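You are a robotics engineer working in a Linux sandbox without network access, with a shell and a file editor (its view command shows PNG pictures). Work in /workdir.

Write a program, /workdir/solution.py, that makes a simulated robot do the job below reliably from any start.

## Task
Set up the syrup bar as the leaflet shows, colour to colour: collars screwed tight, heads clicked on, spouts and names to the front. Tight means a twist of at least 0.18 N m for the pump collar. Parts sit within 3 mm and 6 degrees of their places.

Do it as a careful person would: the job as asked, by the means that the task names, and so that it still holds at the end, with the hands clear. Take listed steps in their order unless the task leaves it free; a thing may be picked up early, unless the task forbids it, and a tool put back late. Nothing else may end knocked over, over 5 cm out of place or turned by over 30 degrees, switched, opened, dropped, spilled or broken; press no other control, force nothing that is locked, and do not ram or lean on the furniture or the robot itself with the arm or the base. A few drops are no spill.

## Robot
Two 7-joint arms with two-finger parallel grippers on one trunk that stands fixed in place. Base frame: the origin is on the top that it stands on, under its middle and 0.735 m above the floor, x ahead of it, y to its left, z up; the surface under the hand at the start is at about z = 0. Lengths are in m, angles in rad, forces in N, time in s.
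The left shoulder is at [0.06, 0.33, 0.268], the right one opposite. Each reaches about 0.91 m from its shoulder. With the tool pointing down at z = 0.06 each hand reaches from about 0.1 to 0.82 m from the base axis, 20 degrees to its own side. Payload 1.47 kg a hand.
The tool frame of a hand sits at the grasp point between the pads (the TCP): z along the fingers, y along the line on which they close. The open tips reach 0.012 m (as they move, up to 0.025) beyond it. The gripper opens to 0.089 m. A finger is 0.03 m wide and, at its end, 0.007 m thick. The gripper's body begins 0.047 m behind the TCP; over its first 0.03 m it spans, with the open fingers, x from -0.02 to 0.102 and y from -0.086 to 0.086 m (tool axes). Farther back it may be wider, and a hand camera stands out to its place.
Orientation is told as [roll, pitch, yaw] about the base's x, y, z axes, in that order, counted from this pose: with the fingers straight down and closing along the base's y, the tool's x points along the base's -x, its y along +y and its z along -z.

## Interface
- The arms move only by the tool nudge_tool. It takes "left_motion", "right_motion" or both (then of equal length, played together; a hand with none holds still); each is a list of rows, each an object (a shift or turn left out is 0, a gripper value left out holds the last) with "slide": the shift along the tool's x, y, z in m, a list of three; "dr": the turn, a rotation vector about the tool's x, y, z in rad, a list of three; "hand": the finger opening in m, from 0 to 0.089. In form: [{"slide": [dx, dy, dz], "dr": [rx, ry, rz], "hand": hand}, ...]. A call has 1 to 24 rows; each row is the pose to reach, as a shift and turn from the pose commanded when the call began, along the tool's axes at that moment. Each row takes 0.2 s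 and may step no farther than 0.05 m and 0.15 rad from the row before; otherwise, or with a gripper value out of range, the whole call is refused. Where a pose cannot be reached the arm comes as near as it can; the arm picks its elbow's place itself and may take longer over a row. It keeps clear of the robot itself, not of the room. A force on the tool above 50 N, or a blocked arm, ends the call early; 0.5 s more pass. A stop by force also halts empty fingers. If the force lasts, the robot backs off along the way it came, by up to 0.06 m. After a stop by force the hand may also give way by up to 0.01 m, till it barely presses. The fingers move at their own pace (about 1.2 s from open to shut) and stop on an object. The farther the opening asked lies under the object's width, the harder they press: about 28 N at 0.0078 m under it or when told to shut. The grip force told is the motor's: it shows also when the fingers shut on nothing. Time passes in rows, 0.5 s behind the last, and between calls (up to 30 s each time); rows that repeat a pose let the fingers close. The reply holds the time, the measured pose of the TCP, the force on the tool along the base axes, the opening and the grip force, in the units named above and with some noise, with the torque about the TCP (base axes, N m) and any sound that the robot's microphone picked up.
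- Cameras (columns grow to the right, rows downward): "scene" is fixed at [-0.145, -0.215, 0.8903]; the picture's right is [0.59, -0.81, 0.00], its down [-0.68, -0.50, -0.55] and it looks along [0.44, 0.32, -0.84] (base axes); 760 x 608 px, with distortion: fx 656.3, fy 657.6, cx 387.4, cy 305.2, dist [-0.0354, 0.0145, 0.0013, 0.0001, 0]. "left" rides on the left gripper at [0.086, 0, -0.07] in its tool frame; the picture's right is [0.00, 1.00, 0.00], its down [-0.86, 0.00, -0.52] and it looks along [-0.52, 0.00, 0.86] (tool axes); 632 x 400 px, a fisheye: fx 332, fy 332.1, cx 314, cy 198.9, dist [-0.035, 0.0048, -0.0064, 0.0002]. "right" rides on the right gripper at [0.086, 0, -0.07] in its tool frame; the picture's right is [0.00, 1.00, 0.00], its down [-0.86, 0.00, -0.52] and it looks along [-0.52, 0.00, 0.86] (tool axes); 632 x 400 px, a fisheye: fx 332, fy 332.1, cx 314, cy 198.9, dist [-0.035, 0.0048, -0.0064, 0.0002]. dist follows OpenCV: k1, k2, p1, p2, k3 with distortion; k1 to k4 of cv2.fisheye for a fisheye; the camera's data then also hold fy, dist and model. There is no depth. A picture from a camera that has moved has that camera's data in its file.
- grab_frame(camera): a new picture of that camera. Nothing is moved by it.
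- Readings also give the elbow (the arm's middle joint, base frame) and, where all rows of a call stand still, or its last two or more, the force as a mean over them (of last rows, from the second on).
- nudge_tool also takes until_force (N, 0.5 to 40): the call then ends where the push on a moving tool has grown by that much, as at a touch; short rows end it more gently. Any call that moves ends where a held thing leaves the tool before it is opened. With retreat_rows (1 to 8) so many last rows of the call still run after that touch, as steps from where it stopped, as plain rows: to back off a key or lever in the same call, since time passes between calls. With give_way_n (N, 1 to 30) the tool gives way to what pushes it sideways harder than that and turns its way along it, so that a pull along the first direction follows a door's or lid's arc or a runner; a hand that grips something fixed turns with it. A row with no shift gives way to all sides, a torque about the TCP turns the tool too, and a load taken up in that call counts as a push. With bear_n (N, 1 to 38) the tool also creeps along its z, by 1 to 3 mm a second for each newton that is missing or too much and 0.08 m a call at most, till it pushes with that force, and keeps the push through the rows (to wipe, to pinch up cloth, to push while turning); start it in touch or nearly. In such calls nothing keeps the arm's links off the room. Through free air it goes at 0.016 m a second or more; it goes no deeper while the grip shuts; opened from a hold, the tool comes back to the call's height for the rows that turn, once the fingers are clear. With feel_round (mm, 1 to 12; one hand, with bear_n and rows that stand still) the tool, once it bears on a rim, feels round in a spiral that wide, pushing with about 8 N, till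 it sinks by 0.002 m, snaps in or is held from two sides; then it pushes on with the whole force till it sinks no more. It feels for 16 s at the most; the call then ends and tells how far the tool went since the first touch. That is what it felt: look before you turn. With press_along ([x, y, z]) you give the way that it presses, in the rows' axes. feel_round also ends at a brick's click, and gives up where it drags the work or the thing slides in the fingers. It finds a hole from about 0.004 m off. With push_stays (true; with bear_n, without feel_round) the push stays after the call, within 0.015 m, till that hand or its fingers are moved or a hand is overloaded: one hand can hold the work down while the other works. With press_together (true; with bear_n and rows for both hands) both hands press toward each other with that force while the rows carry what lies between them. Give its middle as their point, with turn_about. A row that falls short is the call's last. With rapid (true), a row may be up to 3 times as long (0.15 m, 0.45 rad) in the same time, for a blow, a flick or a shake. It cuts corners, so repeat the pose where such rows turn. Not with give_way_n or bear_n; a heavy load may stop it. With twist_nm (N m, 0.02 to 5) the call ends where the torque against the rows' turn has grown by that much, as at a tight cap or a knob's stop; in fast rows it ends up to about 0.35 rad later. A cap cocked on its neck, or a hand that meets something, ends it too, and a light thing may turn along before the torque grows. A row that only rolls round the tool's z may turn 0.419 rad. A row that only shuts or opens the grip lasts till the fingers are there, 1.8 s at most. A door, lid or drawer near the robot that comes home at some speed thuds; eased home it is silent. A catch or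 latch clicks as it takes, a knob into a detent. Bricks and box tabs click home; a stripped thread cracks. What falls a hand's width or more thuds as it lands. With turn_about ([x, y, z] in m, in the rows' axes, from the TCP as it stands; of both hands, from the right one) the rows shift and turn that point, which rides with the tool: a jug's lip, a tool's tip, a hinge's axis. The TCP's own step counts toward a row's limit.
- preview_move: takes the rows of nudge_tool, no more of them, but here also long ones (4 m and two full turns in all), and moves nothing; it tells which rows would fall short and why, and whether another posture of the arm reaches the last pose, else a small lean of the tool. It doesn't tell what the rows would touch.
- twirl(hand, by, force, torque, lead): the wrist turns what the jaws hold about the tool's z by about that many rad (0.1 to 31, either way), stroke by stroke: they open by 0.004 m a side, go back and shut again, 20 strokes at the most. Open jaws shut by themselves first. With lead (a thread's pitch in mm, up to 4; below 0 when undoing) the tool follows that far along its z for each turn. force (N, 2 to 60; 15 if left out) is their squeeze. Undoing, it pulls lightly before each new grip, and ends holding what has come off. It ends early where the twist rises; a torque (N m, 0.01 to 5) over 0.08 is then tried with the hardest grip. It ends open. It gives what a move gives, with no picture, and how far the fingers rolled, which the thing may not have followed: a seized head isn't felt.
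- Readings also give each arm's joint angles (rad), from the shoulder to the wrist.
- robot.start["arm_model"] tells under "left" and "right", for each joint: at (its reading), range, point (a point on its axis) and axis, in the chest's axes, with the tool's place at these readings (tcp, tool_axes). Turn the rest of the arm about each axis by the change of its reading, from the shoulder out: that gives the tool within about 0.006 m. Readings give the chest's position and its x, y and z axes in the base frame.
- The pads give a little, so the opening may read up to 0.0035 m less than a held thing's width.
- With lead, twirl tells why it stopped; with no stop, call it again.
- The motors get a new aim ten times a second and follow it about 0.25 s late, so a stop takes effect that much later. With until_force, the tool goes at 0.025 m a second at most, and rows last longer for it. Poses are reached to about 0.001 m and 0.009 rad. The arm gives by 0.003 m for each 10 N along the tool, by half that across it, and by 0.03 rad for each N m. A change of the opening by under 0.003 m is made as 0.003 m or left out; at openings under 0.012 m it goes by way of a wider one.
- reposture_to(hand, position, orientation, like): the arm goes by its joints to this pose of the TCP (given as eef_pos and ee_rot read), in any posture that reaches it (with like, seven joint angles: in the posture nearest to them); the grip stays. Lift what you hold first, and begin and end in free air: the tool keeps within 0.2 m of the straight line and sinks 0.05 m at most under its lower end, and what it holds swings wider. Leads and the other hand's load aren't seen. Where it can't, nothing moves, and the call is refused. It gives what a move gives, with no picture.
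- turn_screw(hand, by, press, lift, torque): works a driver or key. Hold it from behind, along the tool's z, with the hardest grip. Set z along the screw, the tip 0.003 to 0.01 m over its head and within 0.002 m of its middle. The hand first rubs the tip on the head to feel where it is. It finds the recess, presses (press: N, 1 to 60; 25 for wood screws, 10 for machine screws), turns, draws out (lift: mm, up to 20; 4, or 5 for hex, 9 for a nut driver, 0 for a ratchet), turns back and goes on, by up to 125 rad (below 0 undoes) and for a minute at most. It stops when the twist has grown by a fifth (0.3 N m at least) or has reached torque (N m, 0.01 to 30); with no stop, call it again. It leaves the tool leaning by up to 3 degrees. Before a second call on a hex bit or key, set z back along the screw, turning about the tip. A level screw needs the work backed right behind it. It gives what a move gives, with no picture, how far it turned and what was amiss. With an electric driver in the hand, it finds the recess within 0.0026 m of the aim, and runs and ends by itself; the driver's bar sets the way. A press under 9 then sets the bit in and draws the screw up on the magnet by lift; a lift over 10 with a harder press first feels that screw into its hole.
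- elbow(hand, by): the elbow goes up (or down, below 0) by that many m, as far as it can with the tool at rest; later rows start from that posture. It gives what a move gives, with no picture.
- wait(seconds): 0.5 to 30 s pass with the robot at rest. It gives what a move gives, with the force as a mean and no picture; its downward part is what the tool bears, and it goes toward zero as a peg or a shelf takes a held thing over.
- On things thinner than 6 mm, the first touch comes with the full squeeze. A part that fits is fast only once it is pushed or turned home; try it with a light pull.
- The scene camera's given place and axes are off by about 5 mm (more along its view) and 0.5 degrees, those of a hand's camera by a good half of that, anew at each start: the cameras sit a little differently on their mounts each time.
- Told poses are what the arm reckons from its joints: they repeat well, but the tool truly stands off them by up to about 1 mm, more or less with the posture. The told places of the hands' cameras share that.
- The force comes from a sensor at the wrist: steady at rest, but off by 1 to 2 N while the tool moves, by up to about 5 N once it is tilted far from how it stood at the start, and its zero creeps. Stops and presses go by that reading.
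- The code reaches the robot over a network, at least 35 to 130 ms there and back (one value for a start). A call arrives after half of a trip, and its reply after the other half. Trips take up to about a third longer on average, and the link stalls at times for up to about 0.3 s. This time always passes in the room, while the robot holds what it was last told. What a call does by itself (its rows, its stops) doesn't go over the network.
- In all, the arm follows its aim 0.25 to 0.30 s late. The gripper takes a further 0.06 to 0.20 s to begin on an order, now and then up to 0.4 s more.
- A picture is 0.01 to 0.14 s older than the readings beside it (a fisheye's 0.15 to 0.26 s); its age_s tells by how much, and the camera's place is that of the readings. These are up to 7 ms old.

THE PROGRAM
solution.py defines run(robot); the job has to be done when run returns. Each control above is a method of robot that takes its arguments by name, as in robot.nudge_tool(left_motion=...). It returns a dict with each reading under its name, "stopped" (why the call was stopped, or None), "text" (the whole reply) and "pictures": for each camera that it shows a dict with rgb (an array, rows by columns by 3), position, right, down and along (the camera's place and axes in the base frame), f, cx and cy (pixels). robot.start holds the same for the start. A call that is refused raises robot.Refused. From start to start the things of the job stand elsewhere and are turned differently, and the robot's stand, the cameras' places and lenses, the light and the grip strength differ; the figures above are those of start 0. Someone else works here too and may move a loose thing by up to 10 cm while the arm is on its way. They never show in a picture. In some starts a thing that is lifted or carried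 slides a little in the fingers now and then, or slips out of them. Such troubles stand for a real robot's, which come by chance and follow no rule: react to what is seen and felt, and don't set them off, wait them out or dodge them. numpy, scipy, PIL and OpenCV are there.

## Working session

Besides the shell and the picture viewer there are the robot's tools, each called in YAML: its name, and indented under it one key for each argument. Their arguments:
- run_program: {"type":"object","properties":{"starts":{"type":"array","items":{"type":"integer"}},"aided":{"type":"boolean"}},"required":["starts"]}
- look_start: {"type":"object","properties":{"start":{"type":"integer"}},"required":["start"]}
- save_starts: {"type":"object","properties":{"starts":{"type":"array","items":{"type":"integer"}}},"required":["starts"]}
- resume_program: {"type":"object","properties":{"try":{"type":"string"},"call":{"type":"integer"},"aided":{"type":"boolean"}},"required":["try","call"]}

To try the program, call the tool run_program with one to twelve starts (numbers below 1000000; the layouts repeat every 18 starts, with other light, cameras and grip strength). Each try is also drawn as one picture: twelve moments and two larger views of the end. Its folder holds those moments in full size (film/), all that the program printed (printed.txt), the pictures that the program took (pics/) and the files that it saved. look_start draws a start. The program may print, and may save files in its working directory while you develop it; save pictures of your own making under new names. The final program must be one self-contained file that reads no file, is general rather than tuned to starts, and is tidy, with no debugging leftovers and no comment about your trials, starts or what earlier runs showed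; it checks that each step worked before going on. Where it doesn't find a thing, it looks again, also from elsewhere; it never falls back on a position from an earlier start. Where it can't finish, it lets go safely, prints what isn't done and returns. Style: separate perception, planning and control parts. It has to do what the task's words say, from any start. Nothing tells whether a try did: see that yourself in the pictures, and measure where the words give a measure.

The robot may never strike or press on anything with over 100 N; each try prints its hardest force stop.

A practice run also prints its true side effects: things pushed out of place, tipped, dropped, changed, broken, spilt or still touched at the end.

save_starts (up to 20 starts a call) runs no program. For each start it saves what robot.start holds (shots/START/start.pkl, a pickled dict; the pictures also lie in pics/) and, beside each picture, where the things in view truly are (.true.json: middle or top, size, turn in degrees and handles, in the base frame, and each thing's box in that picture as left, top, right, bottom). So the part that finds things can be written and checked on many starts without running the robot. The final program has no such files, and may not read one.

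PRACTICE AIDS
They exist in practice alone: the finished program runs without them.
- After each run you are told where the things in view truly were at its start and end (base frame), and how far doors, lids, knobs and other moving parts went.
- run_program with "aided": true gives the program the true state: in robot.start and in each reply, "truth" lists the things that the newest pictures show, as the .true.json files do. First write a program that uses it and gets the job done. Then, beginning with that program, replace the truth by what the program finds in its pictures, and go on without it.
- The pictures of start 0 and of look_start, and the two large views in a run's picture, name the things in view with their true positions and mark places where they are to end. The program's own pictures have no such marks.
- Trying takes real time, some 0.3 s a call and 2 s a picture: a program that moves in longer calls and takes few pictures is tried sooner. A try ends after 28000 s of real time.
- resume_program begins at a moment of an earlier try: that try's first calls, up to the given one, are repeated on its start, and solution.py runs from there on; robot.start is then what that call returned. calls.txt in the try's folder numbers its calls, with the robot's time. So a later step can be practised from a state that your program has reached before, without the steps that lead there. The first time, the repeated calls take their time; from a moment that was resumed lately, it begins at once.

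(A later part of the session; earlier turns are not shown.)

run_program:
  starts: [180,181,182,184,185,187,188,190,191,193,194,197]
  aided: true

```text
start 180: the program ran to its end; ended at 1611 s after 848 calls; force stops 0; side effects: none; picture: runs/028_start180/film.png
truly, at the start (base frame, m): syrup caddy middle [0.276, 0.207, 0.02], turned 170.0 degrees; yellow syrup bottle middle [0.182, 0.338, 0.061], turned 73.0 degrees; yellow syrup pump middle [0.493, 0.362, 0.088], turned -88.0 degrees; yellow name card middle [0.436, -0.086, 0.028], turned -86.0 degrees; red syrup bottle middle [0.254, 0.513, 0.061], turned 59.0 degrees; red syrup pump middle [0.489, 0.486, 0.088], turned -88.0 degrees; red name card middle [0.441, -0.166, 0.028], turned -86.0 degrees; green syrup bottle middle [0.32, 0.335, 0.061], turned 160.0 degrees; green syrup pump middle [0.491, 0.424, 0.088], turned -88.0 degrees; green name card middle [0.431, -0.006, 0.028], turned -86.0 degrees; pump collar middle [0.238, 0.072, 0.009], turned -92.0 degrees; yellow pump head middle [0.338, -0.161, 0.012], turned -68.0 degrees; pump collar middle [0.173, -0.076, 0.009], turned 101.0 degrees; red pump head middle [0.354, 0.066, 0.012], turned 37.0 degrees; pump collar middle [0.205, -0.183, 0.009], turned -81.0 degrees; green pump head middle [0.314, -0.032, 0.012], turned -76.0 degrees
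truly, at the end (base frame, m): syrup caddy middle [0.312, 0.208, 0.02], turned 169.0 degrees; yellow syrup bottle middle [0.388, 0.176, 0.075], turned 79.0 degrees; yellow syrup pump middle [0.387, 0.175, 0.104], turned -29.0 degrees; yellow name card middle [0.398, 0.231, 0.047], turned 168.0 degrees; red syrup bottle middle [0.309, 0.191, 0.075], turned -10.0 degrees; red syrup pump middle [0.309, 0.19, 0.104], turned -110.0 degrees; red name card middle [0.319, 0.244, 0.047], turned 169.0 degrees; green syrup bottle middle [0.23, 0.206, 0.075], turned 170.0 degrees; green syrup pump middle [0.23, 0.205, 0.104], turned 170.0 degrees; green name card middle [0.24, 0.261, 0.047], turned 169.0 degrees; pump collar middle [0.23, 0.206, 0.132], turned -21.0 degrees; yellow pump head middle [0.39, 0.191, 0.18], turned 170.0 degrees; pump collar middle [0.388, 0.176, 0.132], turned 140.0 degrees; red pump head middle [0.311, 0.206, 0.18], turned 170.0 degrees; pump collar middle [0.309, 0.191, 0.132], turned -64.0 degrees; green pump head middle [0.233, 0.221, 0.18], turned 170.0 degrees
Trouble: the yellow pump seems to have slipped in the fingers
Trouble: the red pump seems to have slipped in the fingers
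Trouble: the green pump seems to have slipped in the fingers
Trouble: the left hand did not get through: stopped in row 6 (left hand): the held thing left the tool; the commanded pose is now the measured one
Trouble: the yellow card lies otherwise in the fingers than it seemed
Trouble: the yellow card seems to have slipped in the fingers
Trouble: the left hand did not get through: stopped in row 7 (left hand): the held thing left the tool; the commanded pose is now the measured one
The syrup bar is set up.
done 15 pictures 182 cpu 119

start 181: the program ran to its end; ended at 1285 s after 677 calls; force stops 0; side effects: none; picture: runs/028_start181/film.png
truly, at the start (base frame, m): syrup caddy middle [0.326, 0.101, 0.02], turned -90.0 degrees; yellow syrup bottle middle [0.203, 0.105, 0.061], turned 69.0 degrees; yellow syrup pump middle [0.436, 0.286, 0.088], turned -93.0 degrees; yellow name card middle [0.448, -0.2, 0.028], turned -88.0 degrees; red syrup bottle middle [0.302, 0.54, 0.061], turned -64.0 degrees; red syrup pump middle [0.442, 0.409, 0.088], turned -93.0 degrees; red name card middle [0.451, -0.28, 0.028], turned -88.0 degrees; green syrup bottle middle [0.174, 0.267, 0.061], turned -148.0 degrees; green syrup pump middle [0.439, 0.348, 0.088], turned -93.0 degrees; green name card middle [0.445, -0.12, 0.028], turned -88.0 degrees; pump collar middle [0.136, -0.044, 0.009], turned 57.0 degrees; yellow pump head middle [0.238, -0.156, 0.012], turned -43.0 degrees; pump collar middle [0.127, -0.144, 0.009], turned -92.0 degrees; red pump head middle [0.215, -0.086, 0.012], turned -115.0 degrees; pump collar middle [0.145, -0.246, 0.009], turned -105.0 degrees; green pump head middle [0.362, -0.191, 0.012], turned -81.0 degrees
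truly, at the end (base frame, m): syrup caddy middle [0.326, 0.101, 0.02], turned -90.0 degrees; yellow syrup bottle middle [0.345, 0.181, 0.075], turned 1.0 degrees; yellow syrup pump middle [0.345, 0.18, 0.104], turned -122.0 degrees; yellow name card middle [0.289, 0.181, 0.047], turned -90.0 degrees; red syrup bottle middle [0.345, 0.101, 0.075], turned -89.0 degrees; red syrup pump middle [0.345, 0.1, 0.104], turned -175.0 degrees; red name card middle [0.29, 0.1, 0.047], turned -90.0 degrees; green syrup bottle middle [0.345, 0.022, 0.075], turned -179.0 degrees; green syrup pump middle [0.345, 0.021, 0.104], turned 177.0 degrees; green name card middle [0.288, 0.021, 0.047], turned -90.0 degrees; pump collar middle [0.345, 0.101, 0.132], turned 79.0 degrees; yellow pump head middle [0.329, 0.18, 0.18], turned -90.0 degrees; pump collar middle [0.345, 0.181, 0.132], turned -71.0 degrees; red pump head middle [0.329, 0.101, 0.18], turned -91.0 degrees; pump collar middle [0.345, 0.022, 0.132], turned 127.0 degrees; green pump head middle [0.329, 0.021, 0.181], turned -89.0 degrees
Trouble: the red pump seems to have slipped in the fingers
Trouble: not where it was: yellow collar
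Trouble: the red card does not sit well
Trouble: the red card seems to have slipped in the fingers
The syrup bar is set up.
done 15 pictures 135 cpu 76

start 182: the program ran to its end; ended at 1247 s after 615 calls; force stops 1, the hardest at 50 N; side effects: none; picture: runs/028_start182/film.png
truly, at the start (base frame, m): syrup caddy middle [0.338, 0.053, 0.02], turned -177.0 degrees; yellow syrup bottle middle [0.155, 0.143, 0.061], turned 3.0 degrees; yellow syrup pump middle [0.293, 0.206, 0.088], turned -57.0 degrees; yellow name card middle [0.465, -0.197, 0.028], turned -91.0 degrees; red syrup bottle middle [0.273, 0.535, 0.061], turned -171.0 degrees; red syrup pump middle [0.225, 0.31, 0.088], turned -57.0 degrees; red name card middle [0.463, -0.277, 0.028], turned -91.0 degrees; green syrup bottle middle [0.142, 0.018, 0.061], turned -22.0 degrees; green syrup pump middle [0.259, 0.258, 0.088], turned -57.0 degrees; green name card middle [0.467, -0.117, 0.028], turned -91.0 degrees; pump collar middle [0.169, -0.054, 0.009], turned -76.0 degrees; yellow pump head middle [0.345, -0.265, 0.012], turned 36.0 degrees; pump collar middle [0.239, -0.087, 0.009], turned -91.0 degrees; red pump head middle [0.315, -0.061, 0.012], turned -85.0 degrees; pump collar middle [0.164, -0.158, 0.009], turned -84.0 degrees; green pump head middle [0.316, -0.183, 0.012], turned -82.0 degrees
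truly, at the end (base frame, m): syrup caddy middle [0.338, 0.053, 0.02], turned -177.0 degrees; yellow syrup bottle middle [0.419, 0.04, 0.075], turned -87.0 degrees; yellow syrup pump middle [0.419, 0.04, 0.104], turned -18.0 degrees; yellow name card middle [0.417, 0.094, 0.047], turned -177.0 degrees; red syrup bottle middle [0.339, 0.036, 0.075], turned 93.0 degrees; red syrup pump middle [0.339, 0.036, 0.104], turned -26.0 degrees; red name card middle [0.337, 0.091, 0.047], turned -177.0 degrees; green syrup bottle middle [0.26, 0.032, 0.075], turned 4.0 degrees; green syrup pump middle [0.259, 0.032, 0.104], turned -32.0 degrees; green name card middle [0.257, 0.086, 0.047], turned -177.0 degrees; pump collar middle [0.419, 0.04, 0.132], turned -51.0 degrees; yellow pump head middle [0.418, 0.056, 0.18], turned -177.0 degrees; pump collar middle [0.26, 0.032, 0.132], turned -98.0 degrees; red pump head middle [0.338, 0.052, 0.18], turned -177.0 degrees; pump collar middle [0.339, 0.036, 0.132], turned -65.0 degrees; green pump head middle [0.258, 0.048, 0.18], turned -177.0 degrees
Trouble: the yellow pump seems to have slipped in the fingers
The syrup bar is set up.
done 15 pictures 123 cpu 81

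start 184: the program ran to its end; ended at 1171 s after 593 calls; force stops 0; side effects: none; picture: runs/028_start184/film.png
truly, at the start (base frame, m): syrup caddy middle [0.285, 0.177, 0.02], turned -132.0 degrees; yellow syrup bottle middle [0.422, 0.602, 0.061], turned 156.0 degrees; yellow syrup pump middle [0.408, 0.351, 0.088], turned -88.0 degrees; yellow name card middle [0.447, -0.113, 0.028], turned -104.0 degrees; red syrup bottle middle [0.619, 0.404, 0.061], turned -95.0 degrees; red syrup pump middle [0.404, 0.475, 0.088], turned -88.0 degrees; red name card middle [0.427, -0.19, 0.028], turned -104.0 degrees; green syrup bottle middle [0.189, 0.397, 0.061], turned -146.0 degrees; green syrup pump middle [0.406, 0.413, 0.088], turned -88.0 degrees; green name card middle [0.467, -0.035, 0.028], turned -104.0 degrees; pump collar middle [0.244, -0.021, 0.009], turned 81.0 degrees; yellow pump head middle [0.301, -0.203, 0.012], turned -92.0 degrees; pump collar middle [0.163, -0.042, 0.009], turned 33.0 degrees; red pump head middle [0.315, -0.035, 0.012], turned -98.0 degrees; pump collar middle [0.18, -0.113, 0.009], turned -60.0 degrees; green pump head middle [0.348, -0.12, 0.012], turned -60.0 degrees
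truly, at the end (base frame, m): syrup caddy middle [0.303, 0.14, 0.02], turned -132.0 degrees; yellow syrup bottle middle [0.371, 0.187, 0.075], turned 49.0 degrees; yellow syrup pump middle [0.371, 0.187, 0.104], turned -37.0 degrees; yellow name card middle [0.328, 0.225, 0.047], turned -132.0 degrees; red syrup bottle middle [0.318, 0.127, 0.075], turned 48.0 degrees; red syrup pump middle [0.318, 0.127, 0.104], turned -97.0 degrees; red name card middle [0.275, 0.165, 0.047], turned -131.0 degrees; green syrup bottle middle [0.264, 0.068, 0.075], turned 49.0 degrees; green syrup pump middle [0.264, 0.068, 0.104], turned -129.0 degrees; green name card middle [0.222, 0.105, 0.047], turned -131.0 degrees; pump collar middle [0.318, 0.127, 0.132], turned 111.0 degrees; yellow pump head middle [0.359, 0.197, 0.18], turned -132.0 degrees; pump collar middle [0.264, 0.068, 0.132], turned 39.0 degrees; red pump head middle [0.306, 0.138, 0.18], turned -133.0 degrees; pump collar middle [0.371, 0.187, 0.132], turned -15.0 degrees; green pump head middle [0.252, 0.078, 0.18], turned -131.0 degrees
Trouble: the red pump seems to have slipped in the fingers
Trouble: the yellow pump seems to have slipped in the fingers
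The syrup bar is set up.
done 15 pictures 125 cpu 90

start 185: the program ran to its end; ended at 1242 s after 634 calls; force stops 1, the hardest at 50 N; side effects: none; picture: runs/028_start185/film.png
truly, at the start (base frame, m): syrup caddy middle [0.262, 0.148, 0.02], turned 169.0 degrees; yellow syrup bottle middle [0.266, 0.473, 0.061], turned -173.0 degrees; yellow syrup pump middle [0.401, 0.292, 0.088], turned -64.0 degrees; yellow name card middle [0.474, -0.219, 0.028], turned -111.0 degrees; red syrup bottle middle [0.383, 0.509, 0.061], turned 25.0 degrees; red syrup pump middle [0.348, 0.404, 0.088], turned -64.0 degrees; red name card middle [0.445, -0.293, 0.028], turned -111.0 degrees; green syrup bottle middle [0.163, -0.051, 0.061], turned -8.0 degrees; green syrup pump middle [0.375, 0.348, 0.088], turned -64.0 degrees; green name card middle [0.503, -0.144, 0.028], turned -111.0 degrees; pump collar middle [0.312, -0.097, 0.009], turned -99.0 degrees; yellow pump head middle [0.284, -0.236, 0.012], turned -80.0 degrees; pump collar middle [0.172, -0.143, 0.009], turned -40.0 degrees; red pump head middle [0.382, -0.011, 0.012], turned 177.0 degrees; pump collar middle [0.17, -0.221, 0.009], turned -125.0 degrees; green pump head middle [0.292, -0.165, 0.012], turned -94.0 degrees
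truly, at the end (base frame, m): syrup caddy middle [0.279, 0.11, 0.02], turned 169.0 degrees; yellow syrup bottle middle [0.354, 0.076, 0.075], turned 169.0 degrees; yellow syrup pump middle [0.354, 0.076, 0.104], turned -106.0 degrees; yellow name card middle [0.364, 0.131, 0.047], turned 169.0 degrees; red syrup bottle middle [0.275, 0.091, 0.075], turned -11.0 degrees; red syrup pump middle [0.275, 0.091, 0.104], turned -111.0 degrees; red name card middle [0.286, 0.147, 0.047], turned 169.0 degrees; green syrup bottle middle [0.197, 0.107, 0.075], turned -100.0 degrees; green syrup pump middle [0.197, 0.107, 0.104], turned -137.0 degrees; green name card middle [0.208, 0.163, 0.047], turned 169.0 degrees; pump collar middle [0.354, 0.076, 0.132], turned -84.0 degrees; yellow pump head middle [0.356, 0.092, 0.18], turned 169.0 degrees; pump collar middle [0.275, 0.091, 0.132], turned -5.0 degrees; red pump head middle [0.278, 0.106, 0.18], turned 170.0 degrees; pump collar middle [0.197, 0.107, 0.132], turned 154.0 degrees; green pump head middle [0.2, 0.123, 0.18], turned 169.0 degrees
The syrup bar is set up.
done 15 pictures 124 cpu 101

start 187: the program ran to its end; ended at 1583 s after 819 calls; force stops 0; side effects: none; picture: runs/028_start187/film.png
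truly, at the start (base frame, m): syrup caddy middle [0.232, 0.178, 0.02], turned -172.0 degrees; yellow syrup bottle middle [0.068, 0.465, 0.061], turned 132.0 degrees; yellow syrup pump middle [0.403, 0.315, 0.088], turned -94.0 degrees; yellow name card middle [0.395, -0.065, 0.028], turned -91.0 degrees; red syrup bottle middle [0.277, 0.338, 0.061], turned -45.0 degrees; red syrup pump middle [0.412, 0.439, 0.088], turned -94.0 degrees; red name card middle [0.394, -0.145, 0.028], turned -91.0 degrees; green syrup bottle middle [0.349, 0.609, 0.061], turned -79.0 degrees; green syrup pump middle [0.408, 0.377, 0.088], turned -94.0 degrees; green name card middle [0.396, 0.015, 0.028], turned -91.0 degrees; pump collar middle [0.213, 0.052, 0.009], turned -113.0 degrees; yellow pump head middle [0.178, -0.181, 0.012], turned -89.0 degrees; pump collar middle [0.205, -0.044, 0.009], turned -80.0 degrees; red pump head middle [0.307, 0.013, 0.012], turned -107.0 degrees; pump collar middle [0.132, -0.044, 0.009], turned -79.0 degrees; green pump head middle [0.317, -0.125, 0.012], turned -108.0 degrees
truly, at the end (base frame, m): syrup caddy middle [0.261, 0.155, 0.02], turned 175.0 degrees; yellow syrup bottle middle [0.34, 0.129, 0.075], turned -5.0 degrees; yellow syrup pump middle [0.34, 0.13, 0.104], turned 173.0 degrees; yellow name card middle [0.345, 0.186, 0.047], turned 175.0 degrees; red syrup bottle middle [0.26, 0.136, 0.075], turned -95.0 degrees; red syrup pump middle [0.26, 0.136, 0.104], turned -164.0 degrees; red name card middle [0.265, 0.193, 0.047], turned 175.0 degrees; green syrup bottle middle [0.18, 0.144, 0.075], turned 86.0 degrees; green syrup pump middle [0.181, 0.144, 0.104], turned -123.0 degrees; green name card middle [0.185,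 0.2, 0.047], turned 175.0 degrees; pump collar middle [0.18, 0.144, 0.132], turned -126.0 degrees; yellow pump head middle [0.341, 0.145, 0.18], turned 175.0 degrees; pump collar middle [0.26, 0.136, 0.132], turned 59.0 degrees; red pump head middle [0.262, 0.152, 0.18], turned 175.0 degrees; pump collar middle [0.34, 0.129, 0.132], turned -69.0 degrees; green pump head middle [0.182, 0.16, 0.18], turned 174.0 degrees
Trouble: the red bottle seems to have slipped in the fingers
Trouble: the red bottle seems to have slipped in the fingers
Trouble: the yellow pump seems to have slipped in the fingers
Trouble: the left arm was stopped: stopped (left hand): the held thing left the tool; the commanded pose is now the measured one
The syrup bar is set up.
done 15 pictures 167 cpu 130

start 188: the program ran to its end; ended at 1511 s after 834 calls; force stops 0; side effects: none; picture: runs/028_start188/film.png
truly, at the start (base frame, m): syrup caddy middle [0.259, 0.145, 0.02], turned 9.0 degrees; yellow syrup bottle middle [0.143, 0.459, 0.061], turned 160.0 degrees; yellow syrup pump middle [0.345, 0.434, 0.088], turned -83.0 degrees; yellow name card middle [0.395, -0.041, 0.028], turned -79.0 degrees; red syrup bottle middle [0.225, 0.263, 0.061], turned 141.0 degrees; red syrup pump middle [0.33, 0.557, 0.088], turned -83.0 degrees; red name card middle [0.41, -0.12, 0.028], turned -79.0 degrees; green syrup bottle middle [0.548, 0.451, 0.061], turned 142.0 degrees; green syrup pump middle [0.338, 0.495, 0.088], turned -83.0 degrees; green name card middle [0.38, 0.037, 0.028], turned -79.0 degrees; pump collar middle [0.162, 0.024, 0.009], turned -63.0 degrees; yellow pump head middle [0.284, -0.142, 0.012], turned -119.0 degrees; pump collar middle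 [0.116, -0.062, 0.009], turned -56.0 degrees; red pump head middle [0.31, -0.01, 0.012], turned -65.0 degrees; pump collar middle [0.192, -0.097, 0.009], turned 91.0 degrees; green pump head middle [0.305, -0.07, 0.012], turned -98.0 degrees
truly, at the end (base frame, m): syrup caddy middle [0.259, 0.145, 0.02], turned 9.0 degrees; yellow syrup bottle middle [0.178, 0.152, 0.075], turned 9.0 degrees; yellow syrup pump middle [0.178, 0.153, 0.104], turned -162.0 degrees; yellow name card middle [0.186, 0.095, 0.047], turned 9.0 degrees; red syrup bottle middle [0.257, 0.164, 0.075], turned 100.0 degrees; red syrup pump middle [0.257, 0.164, 0.104], turned -95.0 degrees; red name card middle [0.265, 0.109, 0.047], turned 8.0 degrees; green syrup bottle middle [0.336, 0.175, 0.075], turned 99.0 degrees; green syrup pump middle [0.336, 0.174, 0.104], turned -134.0 degrees; green name card middle [0.344, 0.119, 0.047], turned 9.0 degrees; pump collar middle [0.257, 0.164, 0.132], turned -37.0 degrees; yellow pump head middle [0.181, 0.137, 0.18], turned 10.0 degrees; pump collar middle [0.178, 0.152, 0.132], turned -54.0 degrees; red pump head middle [0.26, 0.148, 0.179], turned 10.0 degrees; pump collar middle [0.336, 0.175, 0.132], turned 120.0 degrees; green pump head middle [0.338, 0.159, 0.18], turned 8.0 degrees
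Trouble: the yellow bottle seems to have slipped in the fingers
Trouble: the red pump seems to have slipped in the fingers
Trouble: the yellow pump seems to have slipped in the fingers
Trouble: the red collar seems to have slipped in the fingers
Trouble: the left hand did not get through: stopped in row 7 (left hand): the held thing left the tool; the commanded pose is now the measured one
Trouble: the red head does not go in
Trouble: the red card seems to have slipped in the fingers
The syrup bar is set up.
done 15 pictures 167 cpu 88

start 190: the program ran to its end; ended at 1172 s after 585 calls; force stops 0; side effects: none; picture: runs/028_start190/film.png
truly, at the start (base frame, m): syrup caddy middle [0.328, 0.317, 0.02], turned 180.0 degrees; yellow syrup bottle middle [0.162, 0.457, 0.061], turned -175.0 degrees; yellow syrup pump middle [0.349, 0.431, 0.088], turned -99.0 degrees; yellow name card middle [0.467, -0.092, 0.028], turned -89.0 degrees; red syrup bottle middle [0.172, 0.629, 0.061], turned -72.0 degrees; red syrup pump middle [0.368, 0.553, 0.088], turned -99.0 degrees; red name card middle [0.469, -0.172, 0.028], turned -89.0 degrees; green syrup bottle middle [0.434, 0.134, 0.061], turned 50.0 degrees; green syrup pump middle [0.359, 0.492, 0.088], turned -99.0 degrees; green name card middle [0.466, -0.012, 0.028], turned -89.0 degrees; pump collar middle [0.162, 0.162, 0.009], turned -55.0 degrees; yellow pump head middle [0.272, -0.061, 0.012], turned 12.0 degrees; pump collar middle [0.236, 0.054, 0.009], turned -92.0 degrees; red pump head middle [0.348, 0.081, 0.012], turned -79.0 degrees; pump collar middle [0.181, -0.048, 0.009], turned -70.0 degrees; green pump head middle [0.346, 0.016, 0.012], turned -77.0 degrees
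truly, at the end (base frame, m): syrup caddy middle [0.328, 0.317, 0.02], turned 180.0 degrees; yellow syrup bottle middle [0.408, 0.298, 0.075], turned 90.0 degrees; yellow syrup pump middle [0.408, 0.299, 0.104], turned 163.0 degrees; yellow name card middle [0.408, 0.354, 0.047], turned 180.0 degrees; red syrup bottle middle [0.328, 0.299, 0.075], turned 179.0 degrees; red syrup pump middle [0.328, 0.298, 0.104], turned -128.0 degrees; red name card middle [0.328, 0.355, 0.047], turned 180.0 degrees; green syrup bottle middle [0.249, 0.299, 0.075], turned 0.0 degrees; green syrup pump middle [0.249, 0.3, 0.104], turned -154.0 degrees; green name card middle [0.248, 0.356, 0.047], turned 180.0 degrees; pump collar middle [0.249, 0.299, 0.132], turned -127.0 degrees; yellow pump head middle [0.408, 0.314, 0.18], turned 180.0 degrees; pump collar middle [0.328, 0.299, 0.132], turned -43.0 degrees; red pump head middle [0.328, 0.314, 0.18], turned -179.0 degrees; pump collar middle [0.408, 0.298, 0.132], turned -24.0 degrees; green pump head middle [0.249, 0.315, 0.18], turned -179.0 degrees
Trouble: the yellow pump seems to have slipped in the fingers
The syrup bar is set up.
done 15 pictures 121 cpu 72

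start 191: the program ran to its end; ended at 1246 s after 623 calls; force stops 0; side effects: none; picture: runs/028_start191/film.png
truly, at the start (base frame, m): syrup caddy middle [0.294, 0.169, 0.02], turned 172.0 degrees; yellow syrup bottle middle [0.205, 0.355, 0.061], turned 58.0 degrees; yellow syrup pump middle [0.375, 0.333, 0.088], turned -83.0 degrees; yellow name card middle [0.437, -0.081, 0.028], turned -77.0 degrees; red syrup bottle middle [0.462, 0.459, 0.061], turned 98.0 degrees; red syrup pump middle [0.361, 0.456, 0.088], turned -83.0 degrees; red name card middle [0.454, -0.159, 0.028], turned -77.0 degrees; green syrup bottle middle [0.149, 0.543, 0.061], turned -122.0 degrees; green syrup pump middle [0.368, 0.394, 0.088], turned -83.0 degrees; green name card middle [0.419, -0.003, 0.028], turned -77.0 degrees; pump collar middle [0.256, 0.031, 0.009], turned 63.0 degrees; yellow pump head middle [0.337, -0.213, 0.012], turned -54.0 degrees; pump collar middle [0.14, -0.056, 0.009], turned -124.0 degrees; red pump head middle [0.27, -0.051, 0.012], turned -133.0 degrees; pump collar middle [0.229, -0.199, 0.009], turned -80.0 degrees; green pump head middle [0.354, -0.083, 0.012], turned -113.0 degrees
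truly, at the end (base frame, m): syrup caddy middle [0.294, 0.167, 0.02], turned 150.0 degrees; yellow syrup bottle middle [0.355, 0.112, 0.075], turned 59.0 degrees; yellow syrup pump middle [0.355, 0.112, 0.104], turned -171.0 degrees; yellow name card middle [0.383, 0.16, 0.047], turned 150.0 degrees; red syrup bottle middle [0.285, 0.151, 0.075], turned 61.0 degrees; red syrup pump middle [0.285, 0.15, 0.104], turned -141.0 degrees; red name card middle [0.313, 0.199, 0.047], turned 150.0 degrees; green syrup bottle middle [0.217, 0.191, 0.075], turned 150.0 degrees; green syrup pump middle [0.217, 0.191, 0.104], turned -173.0 degrees; green name card middle [0.244, 0.24, 0.047], turned 150.0 degrees; pump collar middle [0.355, 0.112, 0.132], turned 84.0 degrees; yellow pump head middle [0.363, 0.126, 0.18], turned 151.0 degrees; pump collar middle [0.285, 0.151, 0.132], turned -102.0 degrees; red pump head middle [0.293, 0.164, 0.181], turned 151.0 degrees; pump collar middle [0.217, 0.191, 0.132], turned 55.0 degrees; green pump head middle [0.225, 0.205, 0.18], turned 151.0 degrees
Trouble: the yellow pump seems to have slipped in the fingers
The syrup bar is set up.
done 15 pictures 130 cpu 97

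start 193: the program ran to its end; ended at 2037 s after 1065 calls; force stops 0; side effects: none; picture: runs/028_start193/film.png
truly, at the start (base frame, m): syrup caddy middle [0.32, 0.038, 0.02], turned 9.0 degrees; yellow syrup bottle middle [0.173, 0.236, 0.061], turned 159.0 degrees; yellow syrup pump middle [0.401, 0.267, 0.088], turned -110.0 degrees; yellow name card middle [0.419, -0.199, 0.028], turned -91.0 degrees; red syrup bottle middle [0.558, 0.338, 0.061], turned 87.0 degrees; red syrup pump middle [0.443, 0.384, 0.088], turned -110.0 degrees; red name card middle [0.417, -0.279, 0.028], turned -91.0 degrees; green syrup bottle middle [0.37, 0.178, 0.061], turned 133.0 degrees; green syrup pump middle [0.422, 0.325, 0.088], turned -110.0 degrees; green name card middle [0.421, -0.119, 0.028], turned -91.0 degrees; pump collar middle [0.123, 0.013, 0.009], turned -95.0 degrees; yellow pump head middle [0.348, -0.262, 0.012], turned -106.0 degrees; pump collar middle [0.183, -0.165, 0.009], turned -128.0 degrees; red pump head middle [0.352, -0.099, 0.012], turned -94.0 degrees; pump collar middle [0.201, -0.293, 0.009], turned -131.0 degrees; green pump head middle [0.239, -0.096, 0.012], turned -65.0 degrees
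truly, at the end (base frame, m): syrup caddy middle [0.32, 0.038, 0.02], turned 9.0 degrees; yellow syrup bottle middle [0.239, 0.043, 0.075], turned -170.0 degrees; yellow name card middle [0.246, -0.011, 0.047], turned 9.0 degrees; red syrup bottle middle [0.318, 0.057, 0.075], turned 9.0 degrees; red syrup pump middle [0.318, 0.056, 0.104], turned -98.0 degrees; red name card middle [0.422, -0.418, 0.026], turned -170.0 degrees; green syrup bottle middle [0.397, 0.067, 0.075], turned 99.0 degrees; green syrup pump middle [0.397, 0.068, 0.104], turned -97.0 degrees; green name card middle [0.405, 0.012, 0.047], turned 8.0 degrees; pump collar middle [0.239, 0.043, 0.132], turned -123.0 degrees; yellow pump head middle [0.241, 0.027, 0.181], turned 7.0 degrees; pump collar middle [0.397, 0.067, 0.132], turned -100.0 degrees; red pump head middle [0.321, 0.041, 0.18], turned 10.0 degrees; pump collar middle [0.318, 0.057, 0.132], turned -168.0 degrees; green pump head middle [0.399, 0.052, 0.18], turned 9.0 degrees; pump rack middle [0.421, 0.325, 0.06], turned -110.0 degrees
Trouble: the left hand did not get through: stopped in row 4 (left hand): the held thing left the tool; the commanded pose is now the measured one
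Trouble: the red pump seems to have slipped in the fingers
Trouble: the right arm was stopped: stopped (right hand): the held thing left the tool; the commanded pose is now the measured one
Trouble: the yellow card does not go in
Trouble: the red card seems to have slipped in the fingers
Trouble: the red card does not go in
Trouble: not where it was: caddy
Trouble: the work so far is not as it was
Trouble: there is no room for the hand at the red bottle
Trouble: the yellow bottle is not between the fingers
Trouble: the yellow bottle is not between the fingers
Trouble: the yellow bottle is not between the fingers
Trouble: the yellow bottle is not between the fingers
Trouble: the yellow bottle is not between the fingers
Trouble: the yellow bottle is not between the fingers
Trouble: the yellow bottle is not between the fingers
Giving up: the next part could not be fitted
Not done: yellow bottle, red bottle, green bottle, yellow pump, red pump, green pump, yellow collar, red collar, green collar, yellow head, red head, green head, yellow card, red card, green card
done 12 pictures 208 cpu 216

start 194: the program ran to its end; ended at 1279 s after 650 calls; force stops 0; side effects: none; picture: runs/028_start194/film.png
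truly, at the start (base frame, m): syrup caddy middle [0.313, 0.18, 0.02], turned 126.0 degrees; yellow syrup bottle middle [0.223, 0.363, 0.061], turned -1.0 degrees; yellow syrup pump middle [0.368, 0.392, 0.088], turned -85.0 degrees; yellow name card middle [0.421, -0.127, 0.028], turned -87.0 degrees; red syrup bottle middle [0.119, 0.173, 0.061], turned -153.0 degrees; red syrup pump middle [0.357, 0.516, 0.088], turned -85.0 degrees; red name card middle [0.425, -0.207, 0.028], turned -87.0 degrees; green syrup bottle middle [0.271, 0.586, 0.061], turned 128.0 degrees; green syrup pump middle [0.362, 0.454, 0.088], turned -85.0 degrees; green name card middle [0.418, -0.047, 0.028], turned -87.0 degrees; pump collar middle [0.118, 0.09, 0.009], turned -101.0 degrees; yellow pump head middle [0.348, -0.164, 0.012], turned 127.0 degrees; pump collar middle [0.203, -0.091, 0.009], turned -75.0 degrees; red pump head middle [0.181, -0.012, 0.012], turned -170.0 degrees; pump collar middle [0.271, -0.208, 0.009], turned -118.0 degrees; green pump head middle [0.276, -0.059, 0.012], turned -67.0 degrees
truly, at the end (base frame, m): syrup caddy middle [0.275, 0.16, 0.02], turned 126.0 degrees; yellow syrup bottle middle [0.308, 0.084, 0.075], turned -145.0 degrees; yellow syrup pump middle [0.307, 0.085, 0.104], turned 160.0 degrees; yellow name card middle [0.354, 0.117, 0.047], turned 126.0 degrees; red syrup bottle middle [0.261, 0.149, 0.075], turned -143.0 degrees; red syrup pump middle [0.261, 0.149, 0.104], turned -169.0 degrees; red name card middle [0.307, 0.183, 0.047], turned 126.0 degrees; green syrup bottle middle [0.213, 0.214, 0.075], turned 36.0 degrees; green syrup pump middle [0.213, 0.214, 0.104], turned -136.0 degrees; green name card middle [0.258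, 0.246, 0.047], turned 126.0 degrees; pump collar middle [0.308, 0.084, 0.132], turned -140.0 degrees; yellow pump head middle [0.32, 0.094, 0.18], turned 126.0 degrees; pump collar middle [0.213, 0.214, 0.132], turned 35.0 degrees; red pump head middle [0.274, 0.158, 0.18], turned 126.0 degrees; pump collar middle [0.261, 0.149, 0.132], turned -117.0 degrees; green pump head middle [0.226, 0.223, 0.181], turned 126.0 degrees
Trouble: the yellow pump seems to have slipped in the fingers
Trouble: the yellow pump seems to have slipped in the fingers
The syrup bar is set up.
done 15 pictures 131 cpu 83

start 197: the program ran to its end; ended at 1298 s after 679 calls; force stops 0; side effects: none; picture: runs/028_start197/film.png
truly, at the start (base frame, m): syrup caddy middle [0.313, 0.19, 0.02], turned 173.0 degrees; yellow syrup bottle middle [0.156, 0.506, 0.061], turned 29.0 degrees; yellow syrup pump middle [0.386, 0.464, 0.088], turned -86.0 degrees; yellow name card middle [0.435, -0.099, 0.028], turned -85.0 degrees; red syrup bottle middle [0.564, 0.444, 0.061], turned -3.0 degrees; red syrup pump middle [0.377, 0.588, 0.088], turned -86.0 degrees; red name card middle [0.443, -0.179, 0.028], turned -85.0 degrees; green syrup bottle middle [0.397, 0.316, 0.061], turned 96.0 degrees; green syrup pump middle [0.382, 0.526, 0.088], turned -86.0 degrees; green name card middle [0.428, -0.02, 0.028], turned -85.0 degrees; pump collar middle [0.222, 0.046, 0.009], turned 155.0 degrees; yellow pump head middle [0.277, -0.029, 0.012], turned -111.0 degrees; pump collar middle [0.133, 0.025, 0.009], turned 173.0 degrees; red pump head middle [0.414, 0.061, 0.012], turned -107.0 degrees; pump collar middle [0.183, -0.074, 0.009], turned -73.0 degrees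; green pump head middle [0.3, 0.036, 0.012], turned -103.0 degrees
truly, at the end (base frame, m): syrup caddy middle [0.313, 0.19, 0.02], turned 162.0 degrees; yellow syrup bottle middle [0.384, 0.147, 0.075], turned -19.0 degrees; yellow syrup pump middle [0.384, 0.146, 0.104], turned -71.0 degrees; yellow name card middle [0.401, 0.202, 0.047], turned 162.0 degrees; red syrup bottle middle [0.308, 0.172, 0.075], turned -107.0 degrees; red syrup pump middle [0.308, 0.173, 0.104], turned -132.0 degrees; red name card middle [0.325, 0.226, 0.047], turned 161.0 degrees; green syrup bottle middle [0.232, 0.197, 0.075], turned 73.0 degrees; green syrup pump middle [0.232, 0.196, 0.104], turned -158.0 degrees; green name card middle [0.249, 0.25, 0.047], turned 162.0 degrees; pump collar middle [0.308, 0.172, 0.132], turned -114.0 degrees; yellow pump head middle [0.389, 0.162, 0.18], turned 162.0 degrees; pump collar middle [0.384, 0.147, 0.132], turned -161.0 degrees; red pump head middle [0.312, 0.188, 0.18], turned 163.0 degrees; pump collar middle [0.232, 0.197, 0.132], turned -76.0 degrees; green pump head middle [0.237, 0.211, 0.18], turned 162.0 degrees
Trouble: the yellow bottle seems to have slipped in the fingers
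Trouble: the green bottle seems to have slipped in the fingers
Trouble: the yellow pump seems to have slipped in the fingers
Trouble: the red collar seems to have slipped in the fingers
Trouble: the yellow collar seems to have slipped in the fingers
Trouble: the spout of the yellow head is not to the front
Trouble: the red card seems to have slipped in the fingers
The syrup bar is set up.
done 15 pictures 147 cpu 90
```

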